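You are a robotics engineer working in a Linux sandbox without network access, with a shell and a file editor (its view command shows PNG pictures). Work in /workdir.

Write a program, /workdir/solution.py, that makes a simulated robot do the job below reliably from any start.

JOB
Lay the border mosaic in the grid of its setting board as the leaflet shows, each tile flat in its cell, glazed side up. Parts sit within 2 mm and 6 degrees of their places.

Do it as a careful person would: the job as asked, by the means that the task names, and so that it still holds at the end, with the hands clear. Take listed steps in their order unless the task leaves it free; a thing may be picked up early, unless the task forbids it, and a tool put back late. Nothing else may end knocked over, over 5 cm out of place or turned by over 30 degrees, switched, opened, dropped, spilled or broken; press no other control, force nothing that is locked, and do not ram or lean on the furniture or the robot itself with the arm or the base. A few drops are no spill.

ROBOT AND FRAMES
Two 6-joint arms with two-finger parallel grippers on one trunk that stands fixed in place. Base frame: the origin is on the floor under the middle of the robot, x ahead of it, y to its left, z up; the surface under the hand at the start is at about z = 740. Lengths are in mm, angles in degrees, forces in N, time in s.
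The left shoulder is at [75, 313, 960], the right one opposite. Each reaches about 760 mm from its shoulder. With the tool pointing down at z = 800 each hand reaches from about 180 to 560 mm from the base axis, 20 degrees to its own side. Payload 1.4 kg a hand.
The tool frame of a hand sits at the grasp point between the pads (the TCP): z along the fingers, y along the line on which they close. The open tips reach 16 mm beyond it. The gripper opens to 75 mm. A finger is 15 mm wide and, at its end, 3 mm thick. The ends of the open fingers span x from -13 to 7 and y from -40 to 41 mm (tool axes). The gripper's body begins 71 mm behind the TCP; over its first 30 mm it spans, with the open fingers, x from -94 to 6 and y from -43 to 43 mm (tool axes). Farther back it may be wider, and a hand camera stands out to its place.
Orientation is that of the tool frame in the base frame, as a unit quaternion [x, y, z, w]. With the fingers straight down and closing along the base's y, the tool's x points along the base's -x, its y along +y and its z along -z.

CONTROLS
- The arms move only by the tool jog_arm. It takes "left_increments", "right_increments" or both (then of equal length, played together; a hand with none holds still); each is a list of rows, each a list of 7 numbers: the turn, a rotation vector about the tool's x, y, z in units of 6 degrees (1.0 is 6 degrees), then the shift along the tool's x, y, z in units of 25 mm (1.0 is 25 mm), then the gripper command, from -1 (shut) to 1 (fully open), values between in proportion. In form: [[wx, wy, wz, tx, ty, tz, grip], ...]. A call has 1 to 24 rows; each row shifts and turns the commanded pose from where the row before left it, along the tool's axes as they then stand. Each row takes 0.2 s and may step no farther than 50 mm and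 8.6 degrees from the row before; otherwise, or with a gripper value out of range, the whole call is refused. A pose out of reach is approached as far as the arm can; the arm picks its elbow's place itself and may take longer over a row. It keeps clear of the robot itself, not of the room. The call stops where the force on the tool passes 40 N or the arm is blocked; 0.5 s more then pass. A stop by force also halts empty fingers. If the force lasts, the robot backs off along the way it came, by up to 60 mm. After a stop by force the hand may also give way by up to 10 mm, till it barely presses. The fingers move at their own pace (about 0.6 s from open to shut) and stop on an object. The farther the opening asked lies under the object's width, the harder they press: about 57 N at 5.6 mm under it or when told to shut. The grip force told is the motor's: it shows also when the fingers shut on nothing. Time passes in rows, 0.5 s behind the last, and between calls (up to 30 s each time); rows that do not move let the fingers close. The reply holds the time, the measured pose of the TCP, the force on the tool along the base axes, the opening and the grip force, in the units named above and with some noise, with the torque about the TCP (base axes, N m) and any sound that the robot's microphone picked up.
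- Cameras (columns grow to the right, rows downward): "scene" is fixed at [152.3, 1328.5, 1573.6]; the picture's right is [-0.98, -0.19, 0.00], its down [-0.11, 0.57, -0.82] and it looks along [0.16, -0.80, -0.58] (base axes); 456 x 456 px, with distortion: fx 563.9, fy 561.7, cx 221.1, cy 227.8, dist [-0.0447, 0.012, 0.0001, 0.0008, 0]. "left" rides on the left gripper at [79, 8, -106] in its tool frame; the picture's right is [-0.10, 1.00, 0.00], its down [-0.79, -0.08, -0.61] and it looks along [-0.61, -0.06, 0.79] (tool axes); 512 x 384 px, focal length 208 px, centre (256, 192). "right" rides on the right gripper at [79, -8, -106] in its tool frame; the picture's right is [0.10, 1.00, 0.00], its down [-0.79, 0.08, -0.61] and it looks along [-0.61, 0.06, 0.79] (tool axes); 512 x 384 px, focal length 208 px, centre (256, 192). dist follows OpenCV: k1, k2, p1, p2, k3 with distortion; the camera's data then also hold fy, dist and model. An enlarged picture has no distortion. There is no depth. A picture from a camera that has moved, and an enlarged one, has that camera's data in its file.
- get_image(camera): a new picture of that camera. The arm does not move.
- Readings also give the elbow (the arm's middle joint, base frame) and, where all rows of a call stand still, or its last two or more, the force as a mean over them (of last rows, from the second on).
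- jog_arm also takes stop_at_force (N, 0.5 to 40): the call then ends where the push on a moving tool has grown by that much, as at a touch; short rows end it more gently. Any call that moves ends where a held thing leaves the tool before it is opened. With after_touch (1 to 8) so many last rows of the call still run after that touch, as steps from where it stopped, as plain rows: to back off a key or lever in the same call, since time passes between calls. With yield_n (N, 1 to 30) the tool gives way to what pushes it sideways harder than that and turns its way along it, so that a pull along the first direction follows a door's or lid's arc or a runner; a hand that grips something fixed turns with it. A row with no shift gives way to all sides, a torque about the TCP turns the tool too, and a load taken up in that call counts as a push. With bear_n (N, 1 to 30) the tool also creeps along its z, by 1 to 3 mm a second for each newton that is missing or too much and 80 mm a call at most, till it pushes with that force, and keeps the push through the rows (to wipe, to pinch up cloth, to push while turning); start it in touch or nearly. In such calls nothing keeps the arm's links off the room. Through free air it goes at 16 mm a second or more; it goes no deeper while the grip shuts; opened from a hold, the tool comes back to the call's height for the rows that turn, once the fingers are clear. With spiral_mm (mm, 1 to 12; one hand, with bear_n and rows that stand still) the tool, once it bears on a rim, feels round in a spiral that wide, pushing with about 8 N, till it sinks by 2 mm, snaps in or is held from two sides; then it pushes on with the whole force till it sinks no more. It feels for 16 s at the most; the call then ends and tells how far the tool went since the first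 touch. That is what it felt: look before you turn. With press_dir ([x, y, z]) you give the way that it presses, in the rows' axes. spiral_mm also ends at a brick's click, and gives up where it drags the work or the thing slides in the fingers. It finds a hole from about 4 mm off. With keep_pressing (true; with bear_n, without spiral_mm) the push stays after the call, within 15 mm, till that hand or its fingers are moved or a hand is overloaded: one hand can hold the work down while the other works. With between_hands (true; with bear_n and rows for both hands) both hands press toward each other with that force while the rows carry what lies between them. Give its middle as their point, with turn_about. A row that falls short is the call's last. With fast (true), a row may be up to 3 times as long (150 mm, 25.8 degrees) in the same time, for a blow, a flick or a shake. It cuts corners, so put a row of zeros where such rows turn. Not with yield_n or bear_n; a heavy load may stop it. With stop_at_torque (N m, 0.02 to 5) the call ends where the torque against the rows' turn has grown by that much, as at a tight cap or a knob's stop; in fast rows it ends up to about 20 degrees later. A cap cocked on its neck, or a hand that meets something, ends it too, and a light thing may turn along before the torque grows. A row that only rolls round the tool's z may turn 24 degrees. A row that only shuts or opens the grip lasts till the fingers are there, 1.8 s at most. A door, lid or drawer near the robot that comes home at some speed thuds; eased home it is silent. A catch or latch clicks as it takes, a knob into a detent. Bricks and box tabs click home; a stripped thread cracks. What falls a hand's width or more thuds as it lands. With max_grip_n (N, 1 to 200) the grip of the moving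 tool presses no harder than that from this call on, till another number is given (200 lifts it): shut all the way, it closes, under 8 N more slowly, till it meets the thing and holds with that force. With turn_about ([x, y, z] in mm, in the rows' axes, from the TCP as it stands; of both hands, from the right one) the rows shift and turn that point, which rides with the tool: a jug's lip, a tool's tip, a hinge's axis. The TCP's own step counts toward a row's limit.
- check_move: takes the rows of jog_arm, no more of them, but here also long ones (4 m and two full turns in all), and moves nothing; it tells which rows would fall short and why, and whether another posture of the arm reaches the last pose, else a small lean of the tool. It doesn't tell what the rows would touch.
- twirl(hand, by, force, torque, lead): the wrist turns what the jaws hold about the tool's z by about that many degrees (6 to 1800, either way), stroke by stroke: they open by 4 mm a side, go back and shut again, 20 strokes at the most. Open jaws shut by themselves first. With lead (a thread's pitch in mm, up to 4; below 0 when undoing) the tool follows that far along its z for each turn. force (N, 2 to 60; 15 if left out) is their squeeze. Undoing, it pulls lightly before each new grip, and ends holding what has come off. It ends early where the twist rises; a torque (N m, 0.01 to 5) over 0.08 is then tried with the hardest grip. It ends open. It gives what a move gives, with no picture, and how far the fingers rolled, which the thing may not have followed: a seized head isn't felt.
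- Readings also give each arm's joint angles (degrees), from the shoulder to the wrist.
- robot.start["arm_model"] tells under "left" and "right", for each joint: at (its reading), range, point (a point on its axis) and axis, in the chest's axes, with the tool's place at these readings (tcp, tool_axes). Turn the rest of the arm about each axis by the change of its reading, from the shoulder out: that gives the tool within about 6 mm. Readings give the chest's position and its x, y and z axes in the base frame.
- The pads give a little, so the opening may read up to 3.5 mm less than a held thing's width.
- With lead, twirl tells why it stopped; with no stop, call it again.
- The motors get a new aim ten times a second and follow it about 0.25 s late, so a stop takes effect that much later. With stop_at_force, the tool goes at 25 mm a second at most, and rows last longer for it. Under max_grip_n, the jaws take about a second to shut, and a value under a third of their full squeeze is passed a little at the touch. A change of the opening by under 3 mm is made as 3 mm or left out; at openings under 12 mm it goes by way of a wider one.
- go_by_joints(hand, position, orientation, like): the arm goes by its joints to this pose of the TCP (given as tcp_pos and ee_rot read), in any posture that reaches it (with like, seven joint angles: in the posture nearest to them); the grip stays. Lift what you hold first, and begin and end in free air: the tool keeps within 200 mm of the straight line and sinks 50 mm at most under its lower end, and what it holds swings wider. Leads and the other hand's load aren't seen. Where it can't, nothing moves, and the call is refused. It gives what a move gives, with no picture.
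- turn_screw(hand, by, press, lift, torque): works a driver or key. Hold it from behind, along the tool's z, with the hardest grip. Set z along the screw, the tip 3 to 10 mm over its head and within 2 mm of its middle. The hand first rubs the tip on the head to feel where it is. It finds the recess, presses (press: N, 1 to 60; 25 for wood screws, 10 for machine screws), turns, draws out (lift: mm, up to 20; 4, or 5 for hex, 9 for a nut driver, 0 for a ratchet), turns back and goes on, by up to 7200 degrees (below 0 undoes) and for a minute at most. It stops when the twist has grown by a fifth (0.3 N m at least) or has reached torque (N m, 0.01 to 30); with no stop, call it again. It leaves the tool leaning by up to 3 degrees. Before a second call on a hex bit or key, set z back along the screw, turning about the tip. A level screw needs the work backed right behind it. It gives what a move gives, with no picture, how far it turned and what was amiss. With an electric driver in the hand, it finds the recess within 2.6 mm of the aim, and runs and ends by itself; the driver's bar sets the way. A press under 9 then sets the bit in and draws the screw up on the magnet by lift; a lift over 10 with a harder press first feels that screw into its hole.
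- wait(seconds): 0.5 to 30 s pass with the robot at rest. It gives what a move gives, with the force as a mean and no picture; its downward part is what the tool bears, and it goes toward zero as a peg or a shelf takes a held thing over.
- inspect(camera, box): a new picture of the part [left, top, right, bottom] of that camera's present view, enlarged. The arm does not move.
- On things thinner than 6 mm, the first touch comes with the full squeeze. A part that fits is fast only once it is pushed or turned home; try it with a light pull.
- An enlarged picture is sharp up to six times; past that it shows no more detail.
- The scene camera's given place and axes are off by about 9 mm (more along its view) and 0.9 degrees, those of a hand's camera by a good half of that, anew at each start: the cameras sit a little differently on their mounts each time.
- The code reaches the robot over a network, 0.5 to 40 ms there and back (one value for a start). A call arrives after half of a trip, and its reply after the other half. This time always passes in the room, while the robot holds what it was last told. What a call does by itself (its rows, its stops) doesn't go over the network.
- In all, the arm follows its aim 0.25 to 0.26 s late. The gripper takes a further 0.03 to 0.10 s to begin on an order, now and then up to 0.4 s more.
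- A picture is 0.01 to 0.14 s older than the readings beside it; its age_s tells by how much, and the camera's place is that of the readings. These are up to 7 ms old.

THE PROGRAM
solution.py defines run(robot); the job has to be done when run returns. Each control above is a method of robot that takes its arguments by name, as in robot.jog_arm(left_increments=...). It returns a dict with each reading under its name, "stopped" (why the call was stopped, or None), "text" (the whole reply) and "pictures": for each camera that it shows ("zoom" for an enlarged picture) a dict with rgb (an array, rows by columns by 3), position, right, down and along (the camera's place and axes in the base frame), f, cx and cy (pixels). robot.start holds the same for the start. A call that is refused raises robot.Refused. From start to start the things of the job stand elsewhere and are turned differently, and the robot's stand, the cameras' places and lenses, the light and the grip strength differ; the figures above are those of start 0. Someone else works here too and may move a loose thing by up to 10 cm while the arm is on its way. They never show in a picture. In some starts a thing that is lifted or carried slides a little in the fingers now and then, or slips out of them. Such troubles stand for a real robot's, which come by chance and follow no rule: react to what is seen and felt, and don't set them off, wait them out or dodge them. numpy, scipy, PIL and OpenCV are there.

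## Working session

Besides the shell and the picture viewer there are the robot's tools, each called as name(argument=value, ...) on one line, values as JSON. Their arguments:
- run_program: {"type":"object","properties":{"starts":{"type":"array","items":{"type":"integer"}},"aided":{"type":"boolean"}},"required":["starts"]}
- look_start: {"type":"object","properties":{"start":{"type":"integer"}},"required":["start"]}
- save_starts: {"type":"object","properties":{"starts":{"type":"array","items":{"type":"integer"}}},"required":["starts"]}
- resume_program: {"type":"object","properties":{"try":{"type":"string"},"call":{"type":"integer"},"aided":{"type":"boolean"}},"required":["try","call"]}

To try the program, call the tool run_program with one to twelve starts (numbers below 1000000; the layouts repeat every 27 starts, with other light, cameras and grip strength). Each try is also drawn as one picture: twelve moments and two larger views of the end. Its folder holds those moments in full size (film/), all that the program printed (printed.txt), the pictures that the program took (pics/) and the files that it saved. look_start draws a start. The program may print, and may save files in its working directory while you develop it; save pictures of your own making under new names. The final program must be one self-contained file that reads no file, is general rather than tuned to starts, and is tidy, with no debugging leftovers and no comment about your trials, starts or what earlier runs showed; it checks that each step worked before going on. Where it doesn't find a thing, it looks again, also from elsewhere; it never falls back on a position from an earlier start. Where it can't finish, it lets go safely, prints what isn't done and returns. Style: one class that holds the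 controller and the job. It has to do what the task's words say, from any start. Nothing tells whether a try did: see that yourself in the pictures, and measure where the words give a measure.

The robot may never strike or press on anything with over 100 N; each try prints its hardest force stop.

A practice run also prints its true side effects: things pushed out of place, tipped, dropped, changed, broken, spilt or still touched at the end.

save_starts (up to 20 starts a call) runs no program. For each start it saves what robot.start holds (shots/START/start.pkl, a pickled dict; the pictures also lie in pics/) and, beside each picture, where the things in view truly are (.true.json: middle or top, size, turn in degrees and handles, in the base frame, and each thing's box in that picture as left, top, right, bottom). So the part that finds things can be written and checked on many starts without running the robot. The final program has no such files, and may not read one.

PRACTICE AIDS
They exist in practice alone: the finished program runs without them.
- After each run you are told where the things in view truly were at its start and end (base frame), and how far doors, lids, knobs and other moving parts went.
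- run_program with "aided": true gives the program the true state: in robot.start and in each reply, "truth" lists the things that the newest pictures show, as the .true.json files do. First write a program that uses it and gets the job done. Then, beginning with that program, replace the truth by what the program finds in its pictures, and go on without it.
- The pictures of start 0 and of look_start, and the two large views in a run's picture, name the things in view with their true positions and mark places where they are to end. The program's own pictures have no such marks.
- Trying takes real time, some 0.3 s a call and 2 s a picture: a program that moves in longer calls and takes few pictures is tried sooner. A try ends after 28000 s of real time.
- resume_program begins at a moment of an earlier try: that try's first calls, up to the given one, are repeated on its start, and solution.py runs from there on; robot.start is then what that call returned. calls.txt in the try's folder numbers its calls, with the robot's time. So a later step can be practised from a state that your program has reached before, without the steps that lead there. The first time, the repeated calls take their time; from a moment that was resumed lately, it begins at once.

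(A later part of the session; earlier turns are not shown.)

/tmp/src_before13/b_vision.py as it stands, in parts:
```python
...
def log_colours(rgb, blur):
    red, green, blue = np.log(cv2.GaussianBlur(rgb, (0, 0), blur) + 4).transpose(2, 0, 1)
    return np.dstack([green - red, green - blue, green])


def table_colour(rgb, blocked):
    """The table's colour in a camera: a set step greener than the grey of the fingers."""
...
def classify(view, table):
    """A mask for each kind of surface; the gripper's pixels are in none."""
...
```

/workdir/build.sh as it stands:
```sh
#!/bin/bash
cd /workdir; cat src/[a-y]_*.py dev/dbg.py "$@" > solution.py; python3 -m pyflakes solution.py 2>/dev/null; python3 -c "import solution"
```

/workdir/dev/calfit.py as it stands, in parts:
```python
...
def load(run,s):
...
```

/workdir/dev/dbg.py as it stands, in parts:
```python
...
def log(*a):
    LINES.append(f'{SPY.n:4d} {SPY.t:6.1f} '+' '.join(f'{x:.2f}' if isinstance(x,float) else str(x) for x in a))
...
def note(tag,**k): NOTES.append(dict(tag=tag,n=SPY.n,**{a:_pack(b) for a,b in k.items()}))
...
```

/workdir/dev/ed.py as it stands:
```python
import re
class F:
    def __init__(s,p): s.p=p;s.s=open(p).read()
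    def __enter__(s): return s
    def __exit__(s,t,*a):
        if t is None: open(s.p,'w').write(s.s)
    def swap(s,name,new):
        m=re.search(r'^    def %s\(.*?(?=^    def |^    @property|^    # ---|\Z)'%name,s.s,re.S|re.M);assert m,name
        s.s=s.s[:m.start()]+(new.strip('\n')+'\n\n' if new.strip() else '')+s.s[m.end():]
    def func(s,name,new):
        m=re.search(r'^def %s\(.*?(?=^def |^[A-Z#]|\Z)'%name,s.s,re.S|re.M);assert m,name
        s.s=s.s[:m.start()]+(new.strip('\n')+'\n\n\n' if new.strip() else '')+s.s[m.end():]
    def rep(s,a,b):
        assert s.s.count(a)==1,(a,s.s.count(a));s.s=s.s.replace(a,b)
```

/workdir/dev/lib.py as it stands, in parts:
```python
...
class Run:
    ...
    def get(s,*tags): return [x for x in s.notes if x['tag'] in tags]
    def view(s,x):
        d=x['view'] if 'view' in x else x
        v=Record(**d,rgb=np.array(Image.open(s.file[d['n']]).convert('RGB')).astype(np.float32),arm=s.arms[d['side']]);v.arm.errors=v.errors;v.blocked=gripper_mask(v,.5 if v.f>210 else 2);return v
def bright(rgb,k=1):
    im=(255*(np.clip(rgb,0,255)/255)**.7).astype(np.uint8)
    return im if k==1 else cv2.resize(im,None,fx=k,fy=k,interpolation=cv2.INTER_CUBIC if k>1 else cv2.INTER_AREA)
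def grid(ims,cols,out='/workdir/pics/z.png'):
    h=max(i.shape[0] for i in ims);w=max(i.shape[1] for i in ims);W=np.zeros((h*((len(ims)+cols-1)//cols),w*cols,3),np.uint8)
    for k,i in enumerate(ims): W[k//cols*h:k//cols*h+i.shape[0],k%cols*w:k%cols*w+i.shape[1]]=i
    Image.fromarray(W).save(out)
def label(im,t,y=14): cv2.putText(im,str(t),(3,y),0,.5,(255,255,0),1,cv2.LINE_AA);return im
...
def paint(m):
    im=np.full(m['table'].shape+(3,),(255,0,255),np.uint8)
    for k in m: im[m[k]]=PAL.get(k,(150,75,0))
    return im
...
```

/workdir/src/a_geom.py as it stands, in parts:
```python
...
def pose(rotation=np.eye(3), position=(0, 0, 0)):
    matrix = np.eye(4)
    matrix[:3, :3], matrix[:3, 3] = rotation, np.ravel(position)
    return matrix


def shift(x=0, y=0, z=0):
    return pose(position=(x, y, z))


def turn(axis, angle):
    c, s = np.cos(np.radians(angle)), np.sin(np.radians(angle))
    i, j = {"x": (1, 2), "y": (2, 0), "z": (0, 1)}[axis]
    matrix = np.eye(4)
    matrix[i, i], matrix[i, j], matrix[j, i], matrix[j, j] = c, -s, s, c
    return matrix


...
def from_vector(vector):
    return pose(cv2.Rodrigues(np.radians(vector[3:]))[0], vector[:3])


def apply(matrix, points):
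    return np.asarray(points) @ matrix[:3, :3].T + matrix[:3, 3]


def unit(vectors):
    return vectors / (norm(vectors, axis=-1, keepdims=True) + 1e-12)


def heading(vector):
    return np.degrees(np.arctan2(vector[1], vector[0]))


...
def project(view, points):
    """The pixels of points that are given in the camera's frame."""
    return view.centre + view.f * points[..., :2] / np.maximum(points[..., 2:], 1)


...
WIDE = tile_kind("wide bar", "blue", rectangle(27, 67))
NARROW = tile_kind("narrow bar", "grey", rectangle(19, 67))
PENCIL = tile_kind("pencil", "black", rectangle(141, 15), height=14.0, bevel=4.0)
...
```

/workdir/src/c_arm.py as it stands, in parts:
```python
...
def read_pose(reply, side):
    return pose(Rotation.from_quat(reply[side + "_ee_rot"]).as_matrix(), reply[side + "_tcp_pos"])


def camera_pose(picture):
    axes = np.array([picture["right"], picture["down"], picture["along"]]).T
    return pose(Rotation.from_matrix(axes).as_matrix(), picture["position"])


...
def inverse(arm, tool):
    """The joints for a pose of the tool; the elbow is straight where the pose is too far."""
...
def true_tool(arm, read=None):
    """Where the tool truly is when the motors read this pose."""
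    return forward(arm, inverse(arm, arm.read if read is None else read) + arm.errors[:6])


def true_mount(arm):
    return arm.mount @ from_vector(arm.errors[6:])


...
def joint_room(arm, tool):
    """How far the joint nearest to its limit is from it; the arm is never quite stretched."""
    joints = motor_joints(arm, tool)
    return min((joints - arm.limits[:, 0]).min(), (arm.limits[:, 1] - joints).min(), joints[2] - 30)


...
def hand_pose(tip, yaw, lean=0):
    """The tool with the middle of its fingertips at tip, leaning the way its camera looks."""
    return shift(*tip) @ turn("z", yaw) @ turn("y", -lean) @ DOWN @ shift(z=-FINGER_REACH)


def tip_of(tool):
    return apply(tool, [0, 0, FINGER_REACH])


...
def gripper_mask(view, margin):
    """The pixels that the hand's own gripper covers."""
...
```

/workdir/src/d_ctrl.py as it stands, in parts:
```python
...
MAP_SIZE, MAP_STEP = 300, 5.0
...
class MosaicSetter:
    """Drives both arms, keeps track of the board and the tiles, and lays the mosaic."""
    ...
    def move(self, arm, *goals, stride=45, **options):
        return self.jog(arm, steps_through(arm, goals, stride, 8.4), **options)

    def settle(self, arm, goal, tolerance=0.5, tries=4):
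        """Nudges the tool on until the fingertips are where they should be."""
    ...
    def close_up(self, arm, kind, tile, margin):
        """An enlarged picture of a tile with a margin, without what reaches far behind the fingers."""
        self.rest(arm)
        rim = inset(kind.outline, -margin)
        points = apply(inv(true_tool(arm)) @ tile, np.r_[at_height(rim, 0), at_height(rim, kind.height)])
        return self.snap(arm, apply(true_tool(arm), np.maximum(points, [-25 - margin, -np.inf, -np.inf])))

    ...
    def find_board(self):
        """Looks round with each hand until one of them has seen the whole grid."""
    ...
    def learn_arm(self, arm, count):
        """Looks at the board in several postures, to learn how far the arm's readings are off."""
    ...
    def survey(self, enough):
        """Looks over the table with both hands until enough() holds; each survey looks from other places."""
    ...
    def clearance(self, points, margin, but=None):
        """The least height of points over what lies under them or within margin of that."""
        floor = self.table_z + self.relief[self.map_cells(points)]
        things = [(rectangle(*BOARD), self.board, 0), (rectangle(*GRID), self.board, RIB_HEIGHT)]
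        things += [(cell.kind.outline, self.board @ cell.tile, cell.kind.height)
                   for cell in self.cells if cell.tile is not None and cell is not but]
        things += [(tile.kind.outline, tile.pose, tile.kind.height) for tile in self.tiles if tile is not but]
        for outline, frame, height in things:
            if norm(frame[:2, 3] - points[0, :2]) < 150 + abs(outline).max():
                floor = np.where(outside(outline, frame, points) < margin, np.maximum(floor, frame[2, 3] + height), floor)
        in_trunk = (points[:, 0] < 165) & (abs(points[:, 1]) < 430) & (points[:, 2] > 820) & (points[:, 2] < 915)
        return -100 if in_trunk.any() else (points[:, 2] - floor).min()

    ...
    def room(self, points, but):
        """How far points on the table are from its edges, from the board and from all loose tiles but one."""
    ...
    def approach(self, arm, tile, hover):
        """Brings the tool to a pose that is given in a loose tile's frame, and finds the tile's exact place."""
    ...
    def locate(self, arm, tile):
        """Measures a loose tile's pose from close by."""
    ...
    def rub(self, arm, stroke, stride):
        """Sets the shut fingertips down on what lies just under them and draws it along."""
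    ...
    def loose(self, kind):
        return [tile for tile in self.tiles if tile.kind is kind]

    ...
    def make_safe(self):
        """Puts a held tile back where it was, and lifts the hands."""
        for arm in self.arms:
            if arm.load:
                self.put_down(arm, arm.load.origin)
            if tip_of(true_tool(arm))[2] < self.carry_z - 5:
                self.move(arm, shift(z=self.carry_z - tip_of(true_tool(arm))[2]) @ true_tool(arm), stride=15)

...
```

View /workdir/pics/z.png

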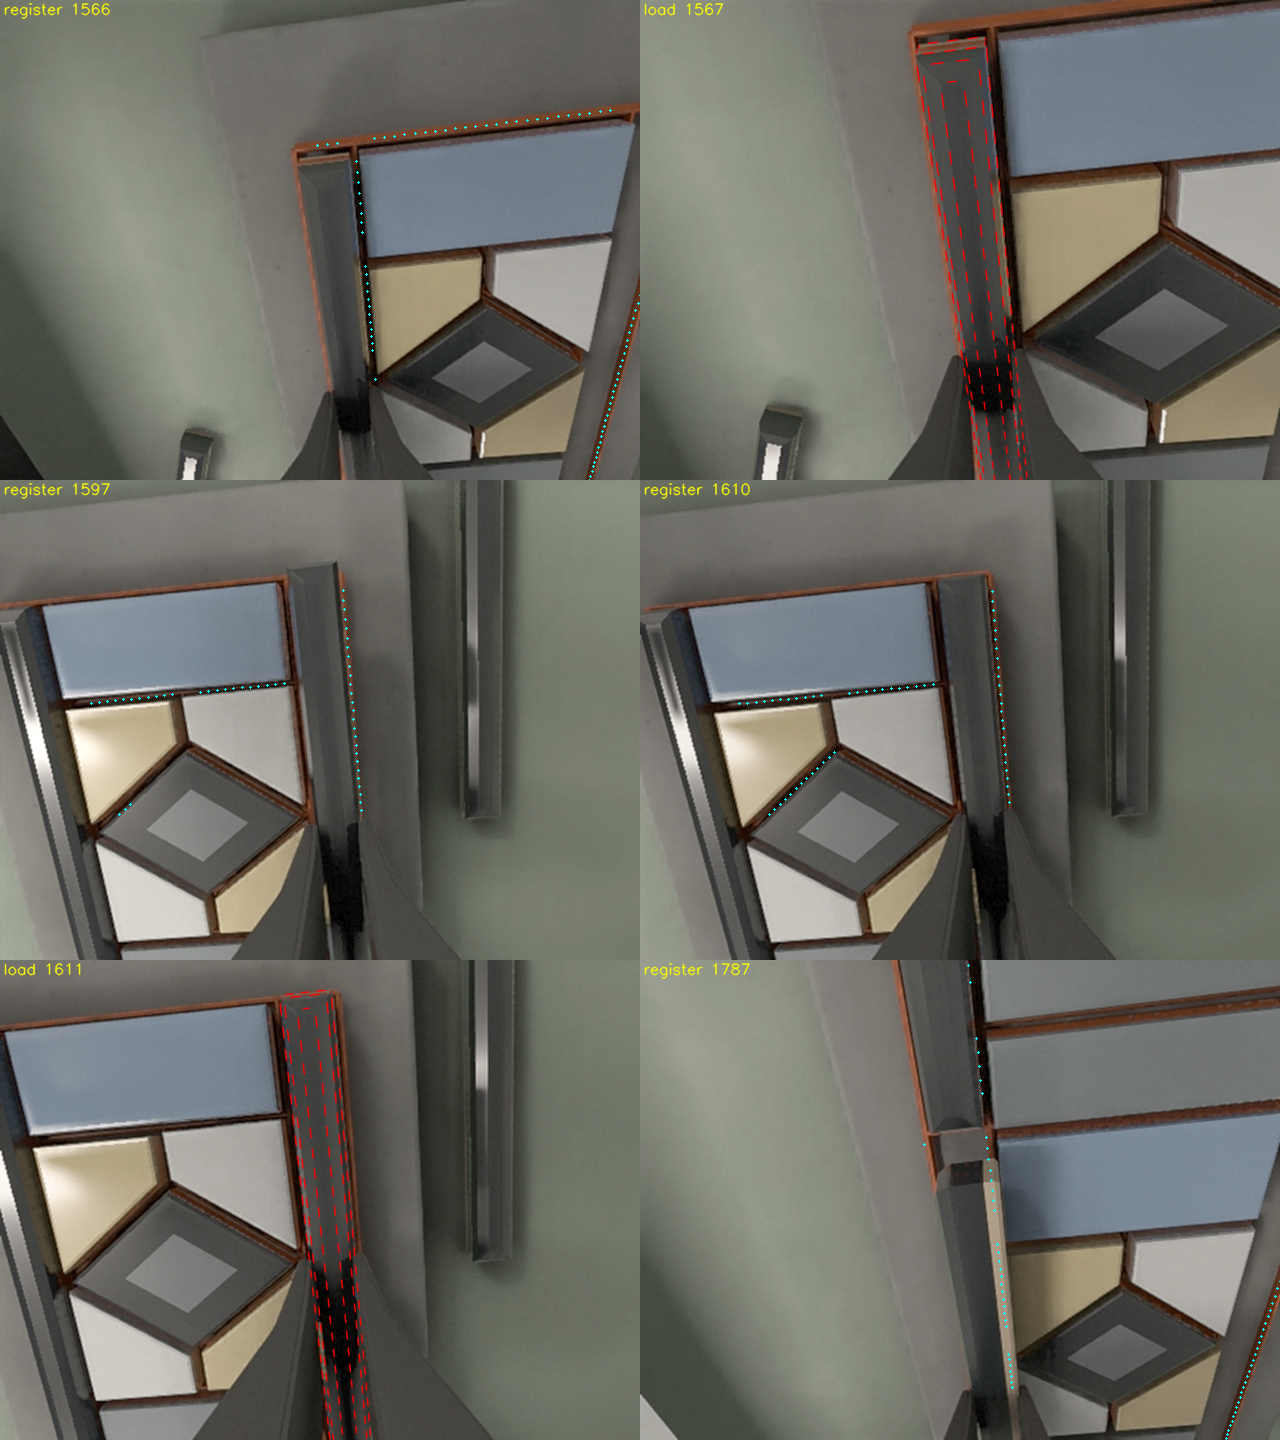

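```bash
cd /workdir && cat > dev/t18.py <<'E'
exec(open('dev/lib.py').read())
R=Run(sys.argv[1]);a,b=int(sys.argv[2]),int(sys.argv[3]);arm=R.arms['left']
prev=None;cmd=None
for x in R.get('call'):
    r=x['reply']
    if 'left_tcp_pos' not in r: continue
    T=read_pose(r,'left')
    if a<=x['n']<=b and prev is not None:
        if x['name']=='jog_arm' and 'left_increments' in x['args']:
            D=np.eye(4)
            for row in x['args']['left_increments']: D=D@from_vector(np.r_[np.array(row[3:6])*25,np.array(row[:3])*6])
            q0=inverse(arm,prev);dq=inverse(arm,prev@D)-q0;got=inverse(arm,T)-q0
            print(x['n'],len(x['args']['left_increments']),'ask',dq,'got',got,'| tip ask',tip_of(prev@D)-tip_of(prev),'got',tip_of(T)-tip_of(prev))
        elif x['name']=='wait': print(x['n'],'wait',inverse(arm,T)-inverse(arm,prev))
    prev=T
E
python3 dev/t18.py 019_start4 402 470 | cut -c1-175
```

```text
402 2 ask [-0.95  1.13 -0.5   0.24  0.93 -0.16] got [-1.05  1.2  -0.25  0.1   0.89 -0.08] | tip ask [-3.38 -1.7  -5.31] got [-4.79 -1.32 -6.8 ]
403 1 ask [ 0.07 -0.03 -0.17  0.06  0.02 -0.06] got [ 0.05 -0.01 -0.11  0.11  0.   -0.05] | tip ask [ 1.06 -0.29  0.85] got [0.4 0.1 0.5]
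404 1 ask [ 0.04 -0.03 -0.09 -0.03  0.02 -0.03] got [-0.07 -0.22  0.4  -0.38  0.26 -0.1 ] | tip ask [ 0.76 -0.36  0.47] got [0.29 0.3  0.  ]
405 3 ask [ 0.11  1.23  0.21 -1.44 -0.23  0.07] got [ 0.03  1.33  0.07 -1.29 -0.02  0.14] | tip ask [  0.74  -0.86 -10.1 ] got [  0.68  -0.78 -10.1 ]
406 wait [0. 0. 0. 0. 0. 0.]
408 1 ask [-0.1  -0.1   0.15 -0.15 -0.11 -0.  ] got [ 0.03  0.17 -0.01 -0.2  -0.34 -0.03] | tip ask [-0.75 -0.74  0.01] got [-0.37 -0.87 -1.4 ]
409 1 ask [-0.12 -0.23  0.16  0.    0.14  0.02] got [ 0.09 -0.07  0.05  0.01 -0.11 -0.09] | tip ask [-0.48 -0.09  1.07] got [0.18 0.28 0.3 ]
410 1 ask [-0.19 -0.17  0.12 -0.    0.23  0.09] got [-0.3  -0.41  0.71 -0.47  0.37  0.13] | tip ask [-0.61 -0.3   0.86] got [-1.39  0.13  0.3 ]
411 1 ask [ 0.03  0.14 -0.41  0.35 -0.05 -0.01] got [-0.   -0.02 -0.22  0.02  0.03  0.  ] | tip ask [ 0.43 -0.39  0.6 ] got [ 0.95 -1.04  0.9 ]
412 1 ask [ 0.04  0.15 -0.25  0.35 -0.07 -0.01] got [ 0.05  0.27 -0.82  0.77 -0.03 -0.05] | tip ask [-0.28  0.39  0.  ] got [ 0.75 -0.46  1.4 ]
413 1 ask [-0.   -0.05  0.37 -0.25 -0.05  0.02] got [-0.01  0.01  0.09  0.01 -0.02  0.01] | tip ask [-0.85  0.73 -1.12] got [-0.52  0.42 -0.4 ]
414 1 ask [ 0.   -0.05  0.3  -0.26 -0.04  0.01] got [-0.04 -0.03  0.5  -0.23  0.08  0.04] | tip ask [-0.45  0.42 -0.84] got [-1.32  1.57 -1.6 ]
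415 1 ask [ 0.03 -0.04 -0.08 -0.07 -0.1  -0.02] got [-0.03  0.07 -0.21  0.14 -0.   -0.06] | tip ask [ 0.54 -0.76  0.4 ] got [ 0.2 -0.5  0.3]
416 wait [ 0.01  0.04 -0.08  0.04  0.   -0.01]
418 1 ask [-0.   -0.16  0.14 -0.16 -0.09  0.02] got [-0.05 -0.67  1.11 -0.91 -0.05  0.05] | tip ask [-0.02 -0.48  0.47] got [-0.93  0.29  0.2 ]
419 1 ask [ 0.04  0.34 -0.7   0.53 -0.05 -0.01] got [ 0.16  0.39 -0.88  0.43 -0.45 -0.08] | tip ask [ 0.67 -0.69  0.33] got [ 1.31 -1.99  0.4 ]
420 1 ask [-0.09  0.05 -0.04  0.21  0.29  0.05] got [-0.24  0.27 -0.4   0.45  0.53  0.16] | tip ask [-0.31  0.8   0.08] got [-0.24  0.16  0.1 ]
421 1 ask [ 0.09 -0.14  0.27 -0.14 -0.11 -0.07] got [ 0.02 -0.17  0.41 -0.13 -0.02 -0.02] | tip ask [-0.13  0.68 -0.08] got [-0.82  1.22 -0.3 ]
422 1 ask [ 0.07 -0.01 -0.04 -0.04 -0.1  -0.05] got [ 0.24  0.17 -0.37  0.48 -0.39 -0.15] | tip ask [ 0.49 -0.23  0.14] got [0.16 0.7  0.2 ]
423 1 ask [-0.11 -0.15  0.23 -0.39  0.19  0.06] got [-0.2  -0.42  0.73 -0.84  0.31  0.2 ] | tip ask [ 0.36 -0.75  0.1 ] got [-0.14 -0.76 -0.  ]
424 1 ask [ 0.05  0.17 -0.31  0.22 -0.04 -0.09] got [ 0.1   0.08 -0.5   0.29 -0.1  -0.11] | tip ask [ 0.47 -0.18 -0.  ] got [ 1.4  -0.95  1.3 ]
425 1 ask [-0.03  0.11  0.06  0.01  0.03 -0.01] got [ 0.01 -0.04  0.34 -0.19 -0.02 -0.01] | tip ask [-0.58  0.53 -0.93] got [-0.72  0.92 -1.  ]
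426 wait [-0.04  0.11 -0.15  0.17  0.1   0.04]
429 1 ask [ 0.16 -0.12  0.16 -0.18 -0.14 -0.  ] got [0. 0. 0. 0. 0. 0.] | tip ask [0.62 0.36 0.12] got [0. 0. 0.]
430 1 ask [ 0.16 -0.12  0.16 -0.18 -0.14 -0.  ] got [ 0.1  -0.01 -0.01  0.02  0.    0.06] | tip ask [0.62 0.36 0.12] got [0.5 0.5 0.1]
431 1 ask [ 0.09 -0.11  0.16 -0.19 -0.14 -0.04] got [ 0.26 -0.11  0.29 -0.37 -0.44 -0.35] | tip ask [ 0.25 -0.01  0.05] got [ 0.64  0.28 -0.7 ]
432 1 ask [-0.11 -0.04 -0.05  0.09  0.19  0.21] got [-0.03 -0.21  0.17 -0.19  0.03  0.03] | tip ask [-0.23 -0.23  0.57] got [ 0.15 -0.44  0.7 ]
433 1 ask [-0.08  0.11 -0.19  0.24  0.16  0.19] got [-0.25  0.01  0.09  0.09  0.44  0.66] | tip ask [-0.34  0.11  0.08] got [-1.34  0.42 -0.1 ]
434 1 ask [ 0.1   0.11 -0.25  0.17 -0.16 -0.3 ] got [ 0.27 -0.1  -0.13  0.09 -0.1  -0.27] | tip ask [ 0.66 -0.21  0.13] got [1.8  0.55 1.1 ]
435 1 ask [-0.1   0.19 -0.16  0.1  -0.09 -0.1 ] got [-0.02  0.08 -0.12 -0.01 -0.34 -0.31] | tip ask [-0.69 -0.62 -0.7 ] got [-0.36 -1.17 -0.3 ]
436 1 ask [-0.08  0.13 -0.08  0.12  0.16  0.13] got [-0.08  0.57 -0.72  0.6  -0.06 -0.08] | tip ask [-0.41  0.26 -0.44] got [-0.49 -0.51 -1.1 ]
437 wait [0. 0. 0. 0. 0. 0.]
439 1 ask [-0.03 -0.28  0.47 -0.33  0.19  0.18] got [-0.08 -0.19  0.48 -0.12  0.32  0.24] | tip ask [-0.19  0.69  0.21] got [-0.96  1.69 -0.2 ]
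440 1 ask [ 0.03 -0.14  0.11 -0.24 -0.05 -0.  ] got [ 0.07 -0.26  0.32 -0.51  0.07 -0.08] | tip ask [ 0.53 -0.58  0.37] got [ 1.29 -0.39  0.4 ]
441 1 ask [-0.03  0.06 -0.12  0.13 -0.1   0.05] got [-0.07  0.13 -0.17  0.04 -0.    0.07] | tip ask [-0.44 -0.29  0.01] got [-0.1 -0.7 -0.3]
442 1 ask [ 0.02 -0.04  0.01  0.1  -0.1   0.  ] got [-0.1  -0.11  0.18 -0.07 -0.    0.1 ] | tip ask [-0.36  0.23  0.24] got [-0.9 -0.1  0.1]
443 1 ask [ 0.1   0.05 -0.13  0.16 -0.1  -0.07] got [ 0.1  -0.01 -0.12  0.02  0.02 -0.11] | tip ask [0.31 0.31 0.16] got [ 1.12 -0.02  0.5 ]
444 1 ask [ 0.02  0.05 -0.04  0.15 -0.11  0.01] got [ 0.08  0.29 -0.84  0.86 -0.28 -0.  ] | tip ask [-0.53  0.32 -0.18] got [ 0.09 -0.58  1.3 ]
445 1 ask [-0.04 -0.16  0.59 -0.5   0.1   0.01] got [ 0.04  0.    0.71 -0.48 -0.03  0.04] | tip ask [-0.59  0.76 -1.18] got [-1.35  1.94 -2.7 ]
446 1 ask [-0.07 -0.17  0.06 -0.13  0.12 -0.02] got [-0.09 -0.03 -0.1   0.02  0.02 -0.07] | tip ask [ 0.42 -0.7   0.91] got [ 0.02 -0.92  0.6 ]
447 wait [ 0.    0.04 -0.05  0.01  0.   -0.  ]
449 1 ask [ 0.01 -0.17  0.1  -0.08  0.09  0.03] got [-0.04 -0.48  0.59 -0.42  0.28  0.04] | tip ask [0.44 0.03 0.81] got [0.21 0.58 1.1 ]
450 1 ask [ 0.05  0.19 -0.34  0.23 -0.12 -0.01] got [-0.02 -0.09  0.11 -0.13  0.02  0.02] | tip ask [ 0.28 -0.41 -0.04] got [ 0.02 -0.22  0.2 ]
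451 1 ask [ 0.06  0.26 -0.42  0.33 -0.13 -0.02] got [-0.05  0.18 -0.4   0.23 -0.    0.05] | tip ask [ 0.26 -0.24 -0.16] got [ 0.3 -1.   0.3]
452 1 ask [ 0.1   0.12 -0.12  0.16 -0.13 -0.06] got [ 0.19  0.5  -0.77  0.47 -0.26  0.13] | tip ask [ 0.03  0.51 -0.39] got [ 1.01 -0.5  -0.6 ]
453 1 ask [-0.04 -0.24  0.46 -0.2   0.07 -0.16] got [-0.1  -0.06  0.41 -0.01 -0.05 -0.06] | tip ask [-0.72  0.88  0.01] got [-2.07  1.27 -1.  ]
454 1 ask [ 0.03 -0.21  0.14 -0.17  0.1  -0.11] got [ 0.17 -0.2   0.03 -0.06  0.03 -0.01] | tip ask [ 0.83 -0.07  0.84] got [1.45 0.36 1.2 ]
455 1 ask [-0.1  -0.05  0.12 -0.14  0.08 -0.1 ] got [-0.12 -0.34  0.81 -0.71 -0.08 -0.37] | tip ask [-0.26 -0.33 -0.12] got [-1.07 -0.07 -0.9 ]
456 1 ask [-0.01  0.2  -0.49  0.4   0.14  0.17] got [ 0.08  0.05 -0.48  0.32  0.02  0.08] | tip ask [ 0.55 -0.28  0.58] got [ 1.32 -0.72  1.5 ]
457 wait [-0.01  0.02 -0.03  0.01 -0.    0.01]
460 1 ask [-0.01  0.21 -0.14  0.22  0.25  0.17] got [-0.19  0.45 -0.75  0.6   0.42  0.03] | tip ask [-0.03  1.04 -0.71] got [ 0.44 -0.56  0.1 ]
461 1 ask [ 0.13 -0.11  0.43 -0.25 -0.07  0.15] got [ 0.11  0.21 -0.2   0.35  0.06  0.22] | tip ask [-0.36  1.47 -0.9 ] got [-0.05  1.39 -0.5 ]
462 1 ask [ 0.05 -0.27  0.58 -0.51 -0.12 -0.02] got [ 0.13 -0.33  1.07 -0.88 -0.1   0.03] | tip ask [-0.32  0.42 -0.49] got [-0.7   1.85 -2.  ]
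463 1 ask [-0.05 -0.02 -0.22  0.15 -0.04 -0.04] got [-0.04 -0.21  0.46 -0.35  0.13  0.04] | tip ask [ 0.2  -0.97  0.98] got [-0.35  0.6  -0.3 ]
464 1 ask [-0.02  0.13 -0.57  0.41 -0.14 -0.07] got [-0.01  0.06 -0.68  0.48 -0.1   0.01] | tip ask [ 0.47 -1.42  1.22] got [ 0.9  -1.75  2.1 ]
465 1 ask [-0.01  0.09 -0.06  0.04 -0.07 -0.07] got [-0.04  0.03 -0.4   0.21 -0.32 -0.13] | tip ask [-0.21 -0.11 -0.38] got [ 0.06 -1.99  1.1 ]
466 1 ask [ 0.02  0.05  0.24 -0.1   0.17  0.02] got [ 0.06  0.15 -0.02  0.22  0.06  0.1 ] | tip ask [-0.25  1.38 -1.13] got [-0.45  1.49 -0.8 ]
467 1 ask [-0.03 -0.06  0.25 -0.27  0.13 -0.06] got [-0.02 -0.04  0.2  -0.16 -0.    0.02] | tip ask [ 0.09  0.27 -0.58] got [-0.4  0.2 -0.5]
468 wait [-0.01 -0.12  0.3  -0.08 -0.13 -0.16]
469 wait [0. 0. 0. 0. 0. 0.]
```

```bash
cd /workdir && cat > dev/t19.py <<'E'
exec(open('dev/lib.py').read())
seqs=[]
for name in sys.argv[1:]:
  R=Run(name);prev=None;cur=[]
  for x in R.get('call'):
    r=x['reply']
    if 'left_tcp_pos' not in r: continue
    T=read_pose(r,'left')
    if prev is not None and x['name']=='jog_arm':
        rows=x['args'].get('left_increments')
        ok=False
        if rows and len(rows)==1 and len(x['args'])==1:
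            D=from_vector(np.r_[np.array(rows[0][3:6])*25,np.array(rows[0][:3])*6]);ask=tip_of(prev@D)-tip_of(prev)
            if 0<norm(ask)<3: cur.append(np.r_[ask,tip_of(T)-tip_of(prev)]);ok=True
        if not ok:
            if cur: seqs.append(np.array(cur))
            cur=[]
    prev=T
print(len(seqs),sum(map(len,seqs)))
for dims in ([0,1],[2]):
    X=[];Y=[]
    for s in seqs:
        for k in range(2,len(s)):
            for d in dims: X.append([s[k,d],s[k-1,d],s[k-1,3+d],s[k-2,d],s[k-2,3+d]]);Y.append(s[k,3+d])
    X=np.array(X);Y=np.array(Y)
    for n in (1,3,5):
        c=np.linalg.lstsq(X[:,:n],Y,rcond=None)[0];print(dims,c,'res',np.std(Y-X[:,:n]@c),'sd',Y.std(),X[:,0].std())
    for lo,hi in ((0,.15),(.15,.3),(.3,.5),(.5,.8),(.8,3)):
        m=(abs(X[:,0])>=lo)&(abs(X[:,0])<hi);g=Y[m]*np.sign(X[m,0]);print('  ',lo,hi,m.sum(),abs(X[m,0]).mean().round(2),g.mean().round(2),g.std().round(2))
E
python3 dev/t19.py 019_start4 015_start4
```

```text
85 907
[0, 1] [1.2] res 0.6137734627109277 sd 0.882646709630247 0.5265835164615593
[0, 1] [ 0.99  0.39 -0.19] res 0.6065161132526438 sd 0.882646709630247 0.5265835164615593
[0, 1] [ 0.97  0.2  -0.22  0.4  -0.2 ] res 0.5994906144853639 sd 0.882646709630247 0.5265835164615593
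   0 0.15 281 0.07 0.04 0.6
   0.15 0.3 347 0.23 0.31 0.57
   0.3 0.5 384 0.39 0.45 0.58
   0.5 0.8 317 0.63 0.8 0.65
   0.8 3 169 1.07 1.26 0.81
[2] [1.11] res 0.5802095651626065 sd 0.8146369486218804 0.51296590663225
[2] [ 1.04  0.27 -0.05] res 0.5695277260719301 sd 0.8146369486218804 0.51296590663225
[2] [ 0.98  0.27 -0.14  0.31 -0.07] res 0.5539185996362986 sd 0.8146369486218804 0.51296590663225
   0 0.15 197 0.08 0.05 0.5
   0.15 0.3 166 0.22 0.26 0.57
   0.3 0.5 165 0.39 0.45 0.58
   0.5 0.8 144 0.62 0.67 0.62
   0.8 3 77 1.1 1.28 0.78
```

```bash
cd /workdir && cat > dev/t20.py <<'E'
exec(open('dev/lib.py').read())
R=Run('019_start10');err=R.get('map')[0]['errors'];ims=[]
box=np.array([[165,430,820],[165,430,915],[165,300,820],[165,300,915],[0,430,820],[0,430,915]])
for c in R.get('call'):
    if c['name']!='get_image' or c['n']>140 or c['args']['camera']!='left': continue
    f=R.file[c['n']];j=json.load(open(f[:-4]+'.json'));arm=R.arms['left'];arm.errors=err[0]
    eye=true_tool(arm,camera_pose(j)@inv(arm.mount))@true_mount(arm)
    v=Record(f=208,centre=np.array([256,192]));im=bright(np.array(Image.open(f).convert('RGB')))
    L=apply(inv(eye),box);px=project(v,L)
    if not ((L[:2,2]>20)&(abs(px[:2]-v.centre)<[250,190]).all(1)).any(): continue
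    for a,b in ((0,1),(0,2),(1,3),(0,4),(1,5)):
        P=np.linspace(L[a],L[b],30)
        for p in project(v,P[P[:,2]>10]): cv2.circle(im,(int(p[0]),int(p[1])),1,(255,0,0),-1)
    ims.append(label(im,f"{c['n']} {eye[:3,3].round()}"))
print(len(ims));grid(ims[:9],3)
E
python3 dev/t20.py
```

```text
9
```

View /workdir/pics/z.png

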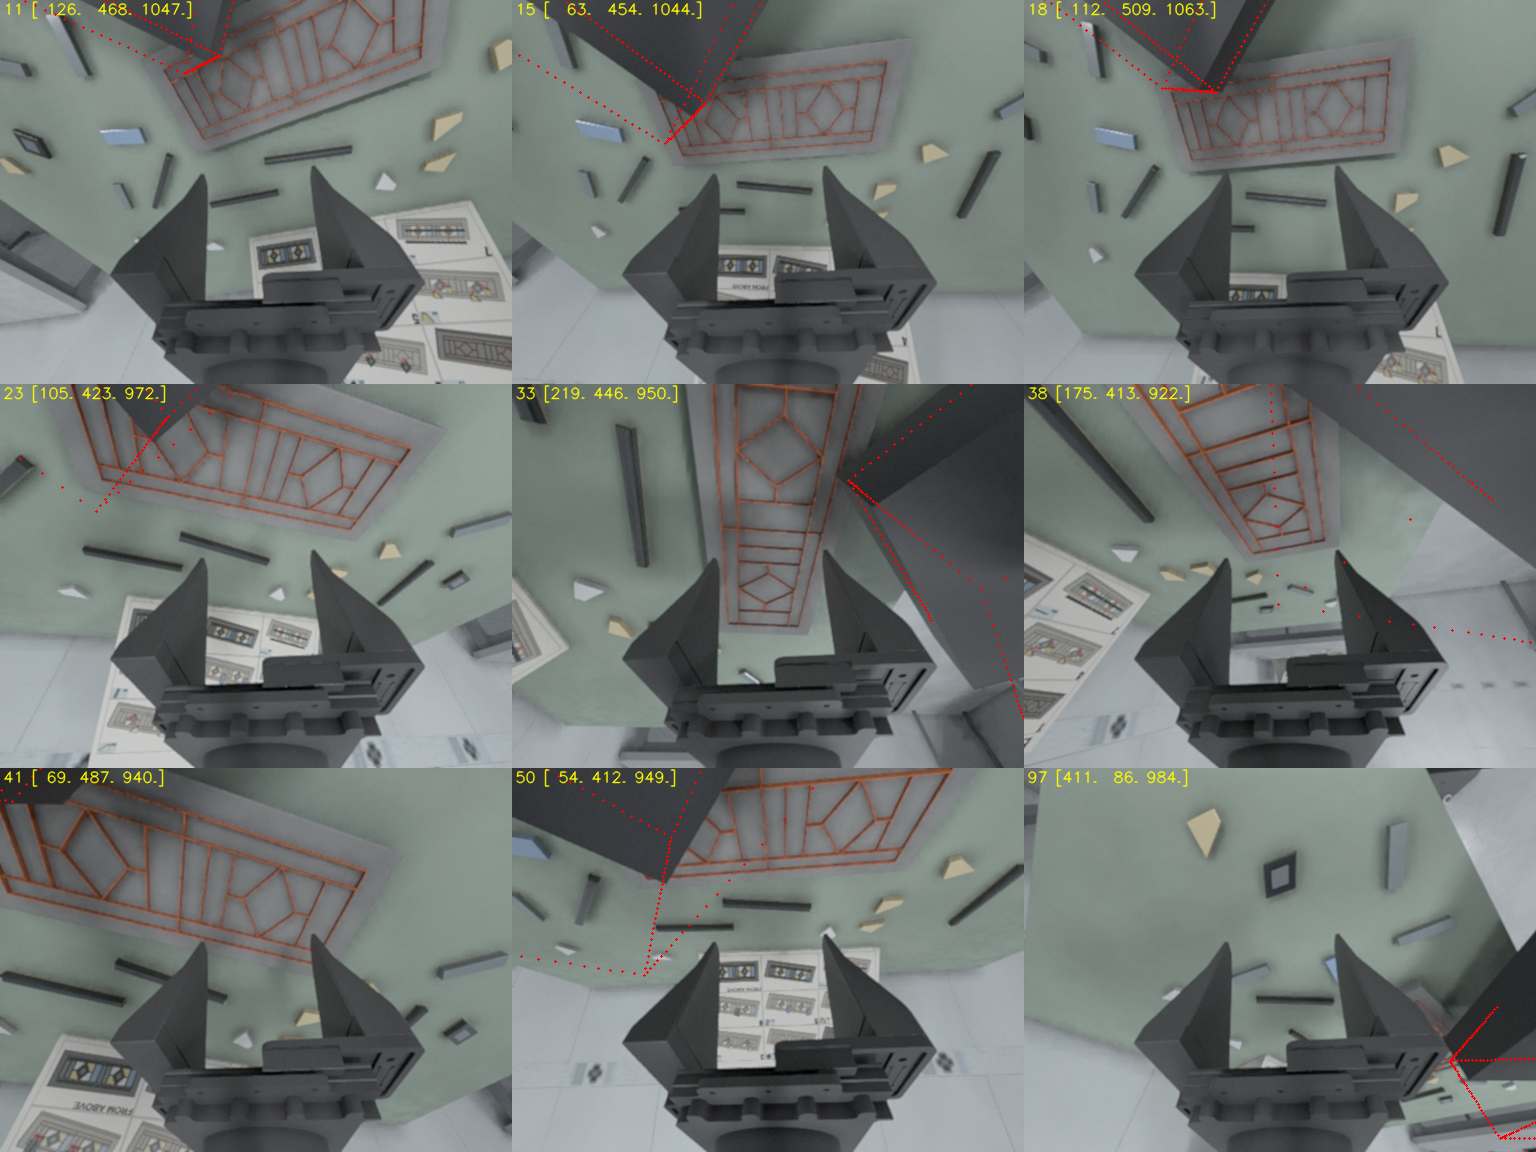

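```bash
cd /workdir && cat > dev/t21.py <<'E'
exec(open('dev/lib.py').read())
R=Run('019_start10');err=R.get('map')[0]['errors'];arm=R.arms['left'];arm.errors=err[0]
def tri(obs):
    A=np.zeros((3,3));b=np.zeros(3);rs=[]
    for n,px in obs.items():
        j=json.load(open(R.file[n][:-4]+'.json'));eye=true_tool(arm,camera_pose(j)@inv(arm.mount))@true_mount(arm)
        d=unit(eye[:3,:3]@np.r_[(np.array(px)-[256,192])/208,1]);M=np.eye(3)-np.outer(d,d);A+=M;b+=M@eye[:3,3];rs.append((M,eye[:3,3]))
    p=np.linalg.solve(A,b);print(p,[round(norm(M@(p-o)),1) for M,o in rs])
tri({11:(205,58),15:(184,115),18:(179,92),23:(147,65),33:(368,119),50:(149,115),97:(446,310)})
tri({33:(328,86),97:(423,288),18:(197,88)})
print(R.get('map')[0]['board'])
E
python3 dev/t21.py; cat runs/018_start10/log.txt | cut -c1-120 | tail -42
python3 - <<'E'
from PIL import Image
import glob
f=sorted(glob.glob('/workdir/runs/019_start4/film/*'));print(f)
im=Image.open(f[-1] if 0 else f[4]);print(im.size)
E
```

```text
[164.44 428.34 854.99] [np.float64(2.8), np.float64(2.9), np.float64(2.6), np.float64(6.4), np.float64(2.4), np.float64(3.1), np.float64(10.8)]
[164.61 429.49 809.48] [np.float64(4.7), np.float64(2.3), np.float64(4.4)]
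[[  0.7    0.72   0.   149.75]
 [ -0.72   0.7    0.   499.54]
 [  0.     0.     1.   762.74]
 [  0.     0.     0.     1.  ]]
  50   49.3 wide bar [158.87 489.66 762.44]
  50   49.3    yaw  134 roll   62 [160. 489.] cb cb cb cb cO  O  O  O  O  O  O 
  50   49.3    yaw -136 roll  157 [160. 491.]  j  j  j  j  j  j  j  j  j  j  j 
  50   49.3    yaw  -46 roll  -97 [158. 491.]  j  j  j cb cb cb cb cb cb cb  b 
  50   49.3    yaw   44 roll  -15 [158. 489.]  j  j cb cb cO cO cO cO  O  O  j 
  50   49.3 narrow bar [142.84 506.15 762.44]
  50   49.3    yaw  134 roll   57 [144. 505.] cb  b cO  O  O  O  O  O  O  O  O 
  50   49.3    yaw -136 roll  151 [144. 507.]  j  j  j  j  j  j  j  j  j  j  j 
  50   49.3    yaw  -46 roll -103 [142. 507.]  j  j  j  j cb cb cb cb cb cb  b 
  50   49.3    yaw   44 roll  -20 [142. 505.]  j  j cb cb cO cO cO  O  O  O  j 
  50   49.3 narrow bar [227.86 418.66 762.44]
  50   49.3    yaw  134 roll   87 [229. 418.]  j  j  j cb cb cb cb cb cb cb  b 
  50   49.3    yaw -136 roll -169 [229. 420.]  j  j  j  j  j  j  j  j  j  j  j 
  50   49.3    yaw  -46 roll  -70 [227. 420.]  j cb cb cb cO  O  O  O  O  O  O 
  50   49.3    yaw   44 roll    7 [227. 418.]  j  j cb cb cO cO cO  O  O  O  j 
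  50   49.3 narrow bar [241.1  405.03 762.44]
  50   49.3    yaw  134 roll   92 [242. 404.]  j  j  j  j cb cb cb cb cb cb  b 
  50   49.3    yaw -136 roll -162 [242. 406.]  j  j  j  j  j  j  j  j  j  j  j 
  50   49.3    yaw  -46 roll  -65 [240. 406.]  j  b cO  O  O  O  O  O  O  O  O 
  50   49.3    yaw   44 roll   12 [240. 404.]  j  j cb cb cO cO cO  O  O  O  j 
  50   49.3 pencil [169.18 420.21 762.44]
  50   49.3    yaw  134 roll   72 [170. 419.]  j  j cb cb cb cb cb cb cb cb  b 
  50   49.3    yaw  -46 roll  -79 [168. 421.]  j  j cb cb cb cb cb cb cb cb  b 
  50   49.3    yaw  134 roll   66 [156. 433.]  j  j cb cb cb cb cb cb cb  b  b 
  50   49.3    yaw  134 roll   79 [184. 405.]  j  j  j cb cb cb cb cb cb cb cb 
  50   49.3    yaw  -46 roll  -72 [182. 407.]  j  j cb cb cb cb cb cb cb  b  b 
  50   49.3    yaw  -46 roll  -86 [154. 436.]  j  j  j cb cb cb cb cb cb cb  b 
  50   49.3    yaw  134 roll   60 [142. 448.]  j cb cb cb cb cb cb cb cb  b  b 
  50   49.3    yaw  134 roll   86 [198. 390.]  j  j  j cb cb cb cb cb cb cb cb 
  50   49.3    yaw  -46 roll  -66 [196. 393.]  j cb cb cb cb cb cb cO cO  O  O 
  50   49.3    yaw  -46 roll  -93 [140. 450.]  j  j  j  j cb cb cb cb cb cb cb 
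  50   49.3 pencil [227.99 477.35 762.44]
  50   49.3    yaw  134 roll   78 [229. 476.]  j  j  O  O  O  O  O  O  O  O  O 
  50   49.3    yaw  -46 roll  -82 [227. 478.]  j  j  O  O  O  O  O  O  O  O  O 
  50   49.3    yaw  134 roll   73 [215. 491.]  j  O  O  O  O  O  O  O  O  O  O 
  50   49.3    yaw  134 roll   82 [243. 462.]  j  j  O  O  O  O  O  O  O  O  O 
  50   49.3    yaw  -46 roll  -78 [241. 464.]  j  O  O  O  O  O  O  O  O  O  O 
  50   49.3    yaw  -46 roll  -87 [213. 493.]  j  j  O  O  O  O  O  O  O  O  O 
  50   49.3    yaw  134 roll   69 [201. 505.]  j  O  O  O  O  O  O  O  O  O  O 
  50   49.3    yaw  134 roll   87 [257. 448.]  j  j  j  O  O  O  O  O  O  O  O 
  50   49.3    yaw  -46 roll  -74 [255. 450.]  j  O  O  O  O  O  O  O  O  O  O 
  50   49.3    yaw  -46 roll  -92 [199. 507.]  j  j  j  O  O  O  O  O  O  O  O 
['/workdir/runs/019_start4/film/00_0s.png', '/workdir/runs/019_start4/film/01_51s.png', '/workdir/runs/019_start4/film/02_102s.png', '/workdir/runs/019_start4/film/03_211s.png', '/workdir/runs/019_start4/film/04_330s.png', '/workdir/runs/019_start4/film/05_507s.png', '/workdir/runs/019_start4/film/06_699s.png', '/workdir/runs/019_start4/film/07_869s.png', '/workdir/runs/019_start4/film/08_1069s.png', '/workdir/runs/019_start4/film/09_1458s.png', '/workdir/runs/019_start4/film/10_1793s.png', '/workdir/runs/019_start4/film/11_2130s.png']
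(640, 400)
```

```bash
cd /workdir && cat > dev/t22.py <<'E'
exec(open('dev/lib.py').read())
R=Run('019_start4');ims=[]
obs=R.get('observe');print([x['n'] for x in obs if x['n']>1500])
v=R.view([x for x in obs if x['n']>1500][0]);tc=table_colour(v.rgb,gripper_mask(v,0));print(tc)
xs=[x for x in R.get('locate') if x['n'] in(1763,1780)]+[obs[-1]]+[x for x in obs if x['n']==1775]+[dict(view=[x for x in R.get('examine') if x['n']==2050][0]['views'][1])]+[x for x in R.get('locate') if 1160<x['n']<1180]
for x in xs:
    v=R.view(x);ims+=[label(bright(v.rgb),v.n),paint(classify(v,tc))]
    if v.n==2050:
        c=log_colours(v.rgb,.8)-tc
        for p in((200,220),(300,213),(400,205),(340,300)): print(p,c[p[1],p[0]],v.rgb[p[1],p[0]])
grid(ims,4)
E
python3 dev/t22.py
```

```text
[1543, 1582, 1758, 1772, 1775, 1872, 1922, 2329]
[0.06 0.16 4.48]
(200, 220) [-0.2   0.04  0.26] [131. 113.  92.]
(300, 213) [-0.2   0.05  0.39] [146. 126. 101.]
(400, 205) [-0.2   0.03  0.44] [154. 132. 108.]
(340, 300) [-0.07 -0.12  0.55] [152. 150. 143.]
```

View /workdir/pics/z.png

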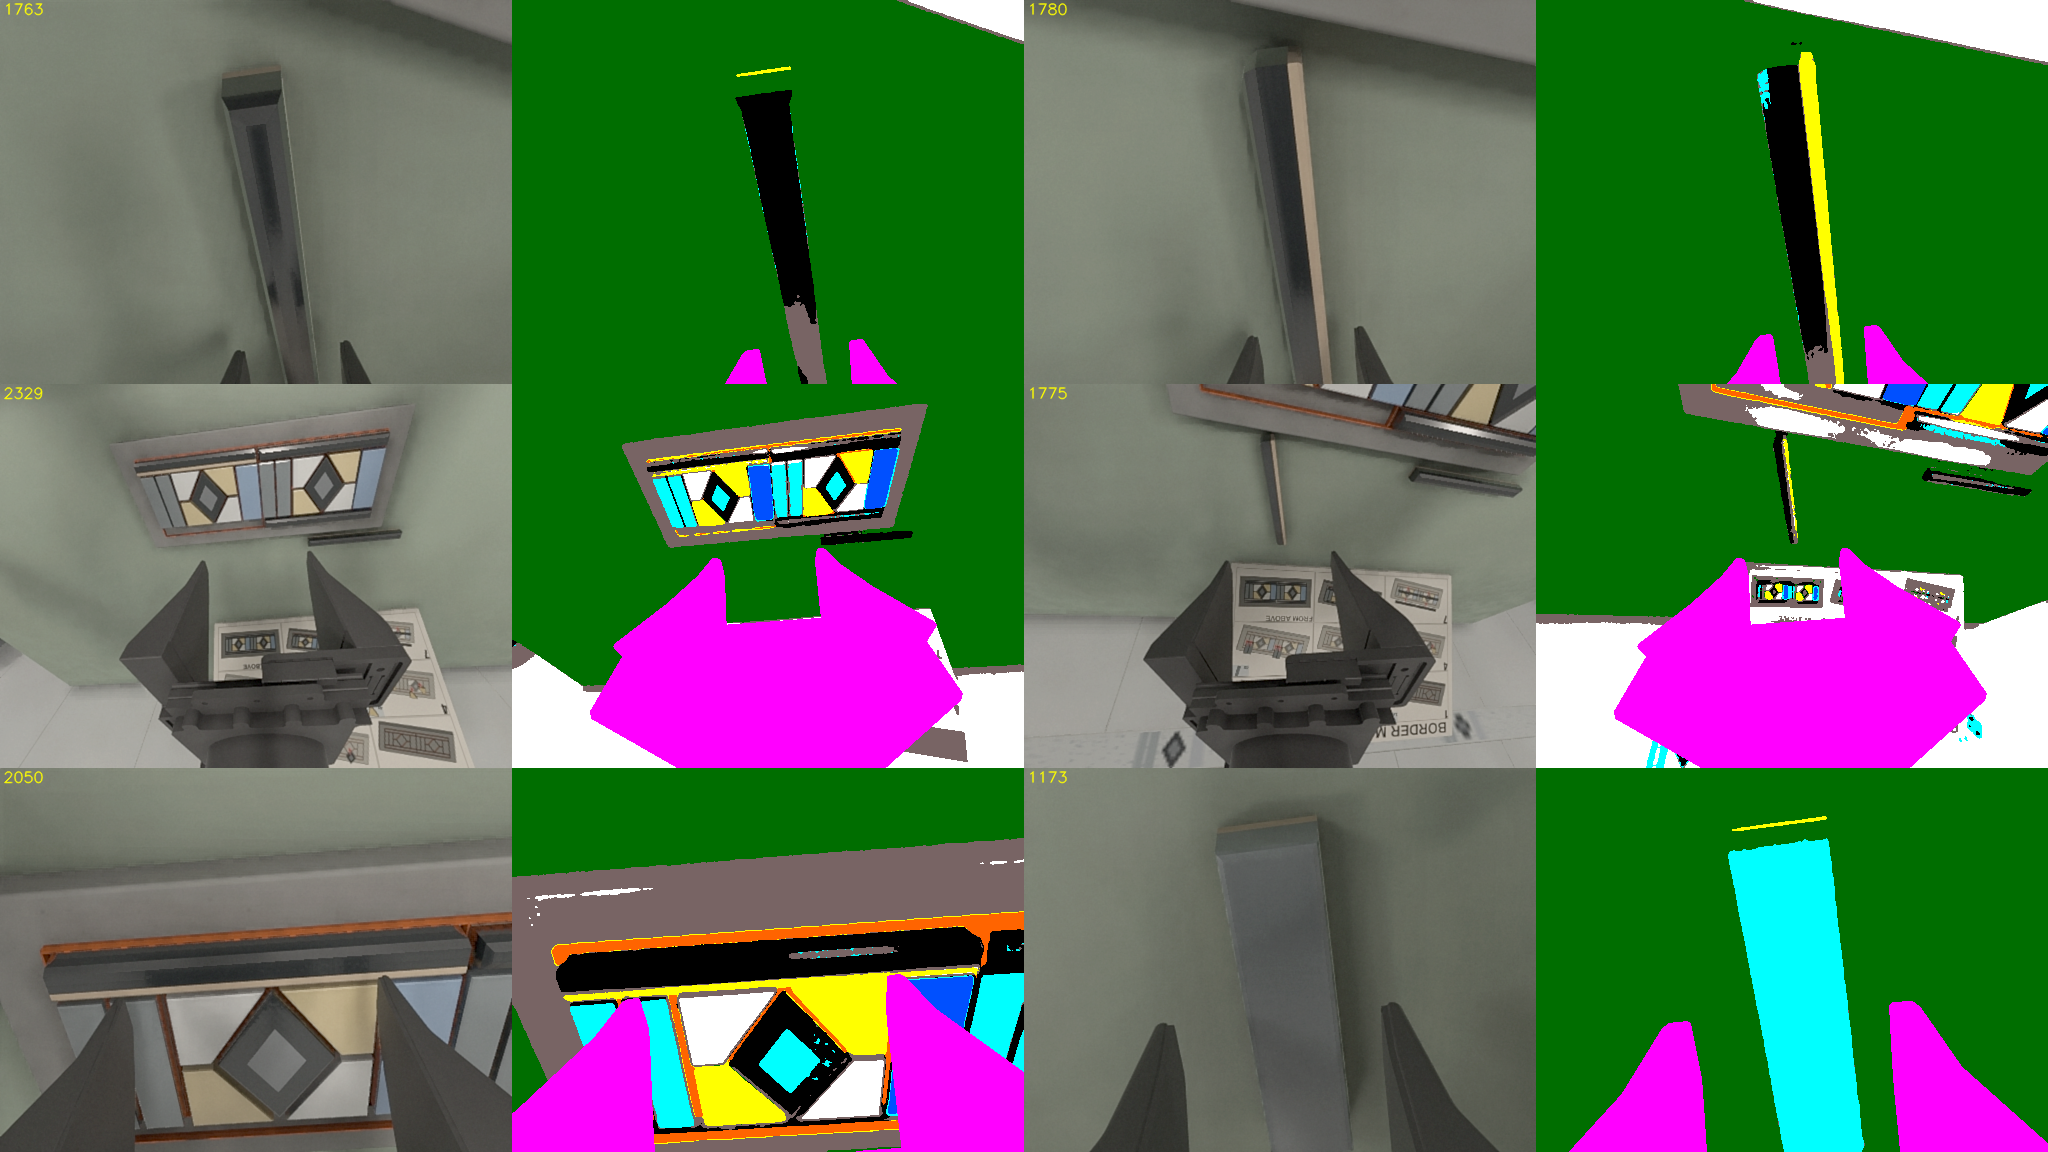

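```bash
cd /workdir && python3 - <<'E'
exec(open('dev/ed.py').read())
with F('src/d_ctrl.py') as f:
    f.rep("(points[:, 2] > 820) & (points[:, 2] < 915)","(points[:, 2] > 805) & (points[:, 2] < 862)")
E
cat > dev/e17.py <<'E'
def main(robot):
    m=MosaicSetter(robot);m.find_board()
    away = heading(m.board[:, 1] * np.sign(m.board[:2, 1] @ (m.board[:2, 3] - m.layer.base[:2])))
    m.map = shift(*m.board[:2, 3], m.table_z) @ turn("z", away) @ shift(*[-MAP_SIZE * MAP_STEP / 2] * 2)
    m.learn_arm(m.layer,7);arm=m.layer;m.survey(lambda:False)
    def topple(tile,sign,half,height,stroke,x=0):
        opts=[hand_pose([x,sign*half,height],a) for a in (0,180)]
        touch=max(opts,key=lambda t:joint_room(arm,tile.pose@t))
        arm.opening=0
        m.approach(arm,tile,shift(z=15)@touch)
        try: m.locate(arm,tile)
        except Trouble as e: log(e)
        m.move(arm,shift(z=4)@tile.pose@touch,stride=10);m.settle(arm,shift(z=4)@tile.pose@touch)
        log('TOPPLE',tile.kind.name,sign,apply(inv(tile.pose),tip_of(true_tool(arm))),tile.pose[:3,3])
        m.rub(arm,tile.pose[:3,1]*sign*stroke,2)
        note('after',view=m.close_up(arm,tile.kind,tile.pose,30))
    for kind,half in((PENCIL,3),(NARROW,8),(WIDE,12)):
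        ts=[t for t in m.loose(kind) if 250<norm(t.pose[:2,3]-arm.base[:2])<470 and max(joint_room(arm,t.pose@hand_pose([0,0,10],a)) for a in(0,180))>8 and t.pose[0,3]>250]
        if not ts: continue
        t=max(ts,key=lambda t:m.room(apply(t.pose,t.kind.rim),t).min())
        sign=max((1,-1),key=lambda s:m.room(apply(t.pose@shift(y=25*s),t.kind.rim),t).min())
        try:
            topple(t,sign,half,kind.height,14)
            if kind is PENCIL:
                t.pose=t.pose@shift(y=sign*13)
                topple(t,-sign,7,12,14)
        except Trouble as e: log('TROUBLE',e)
        m.make_safe()
E
./build.sh dev/e17.py
```

```text
(no output)
```

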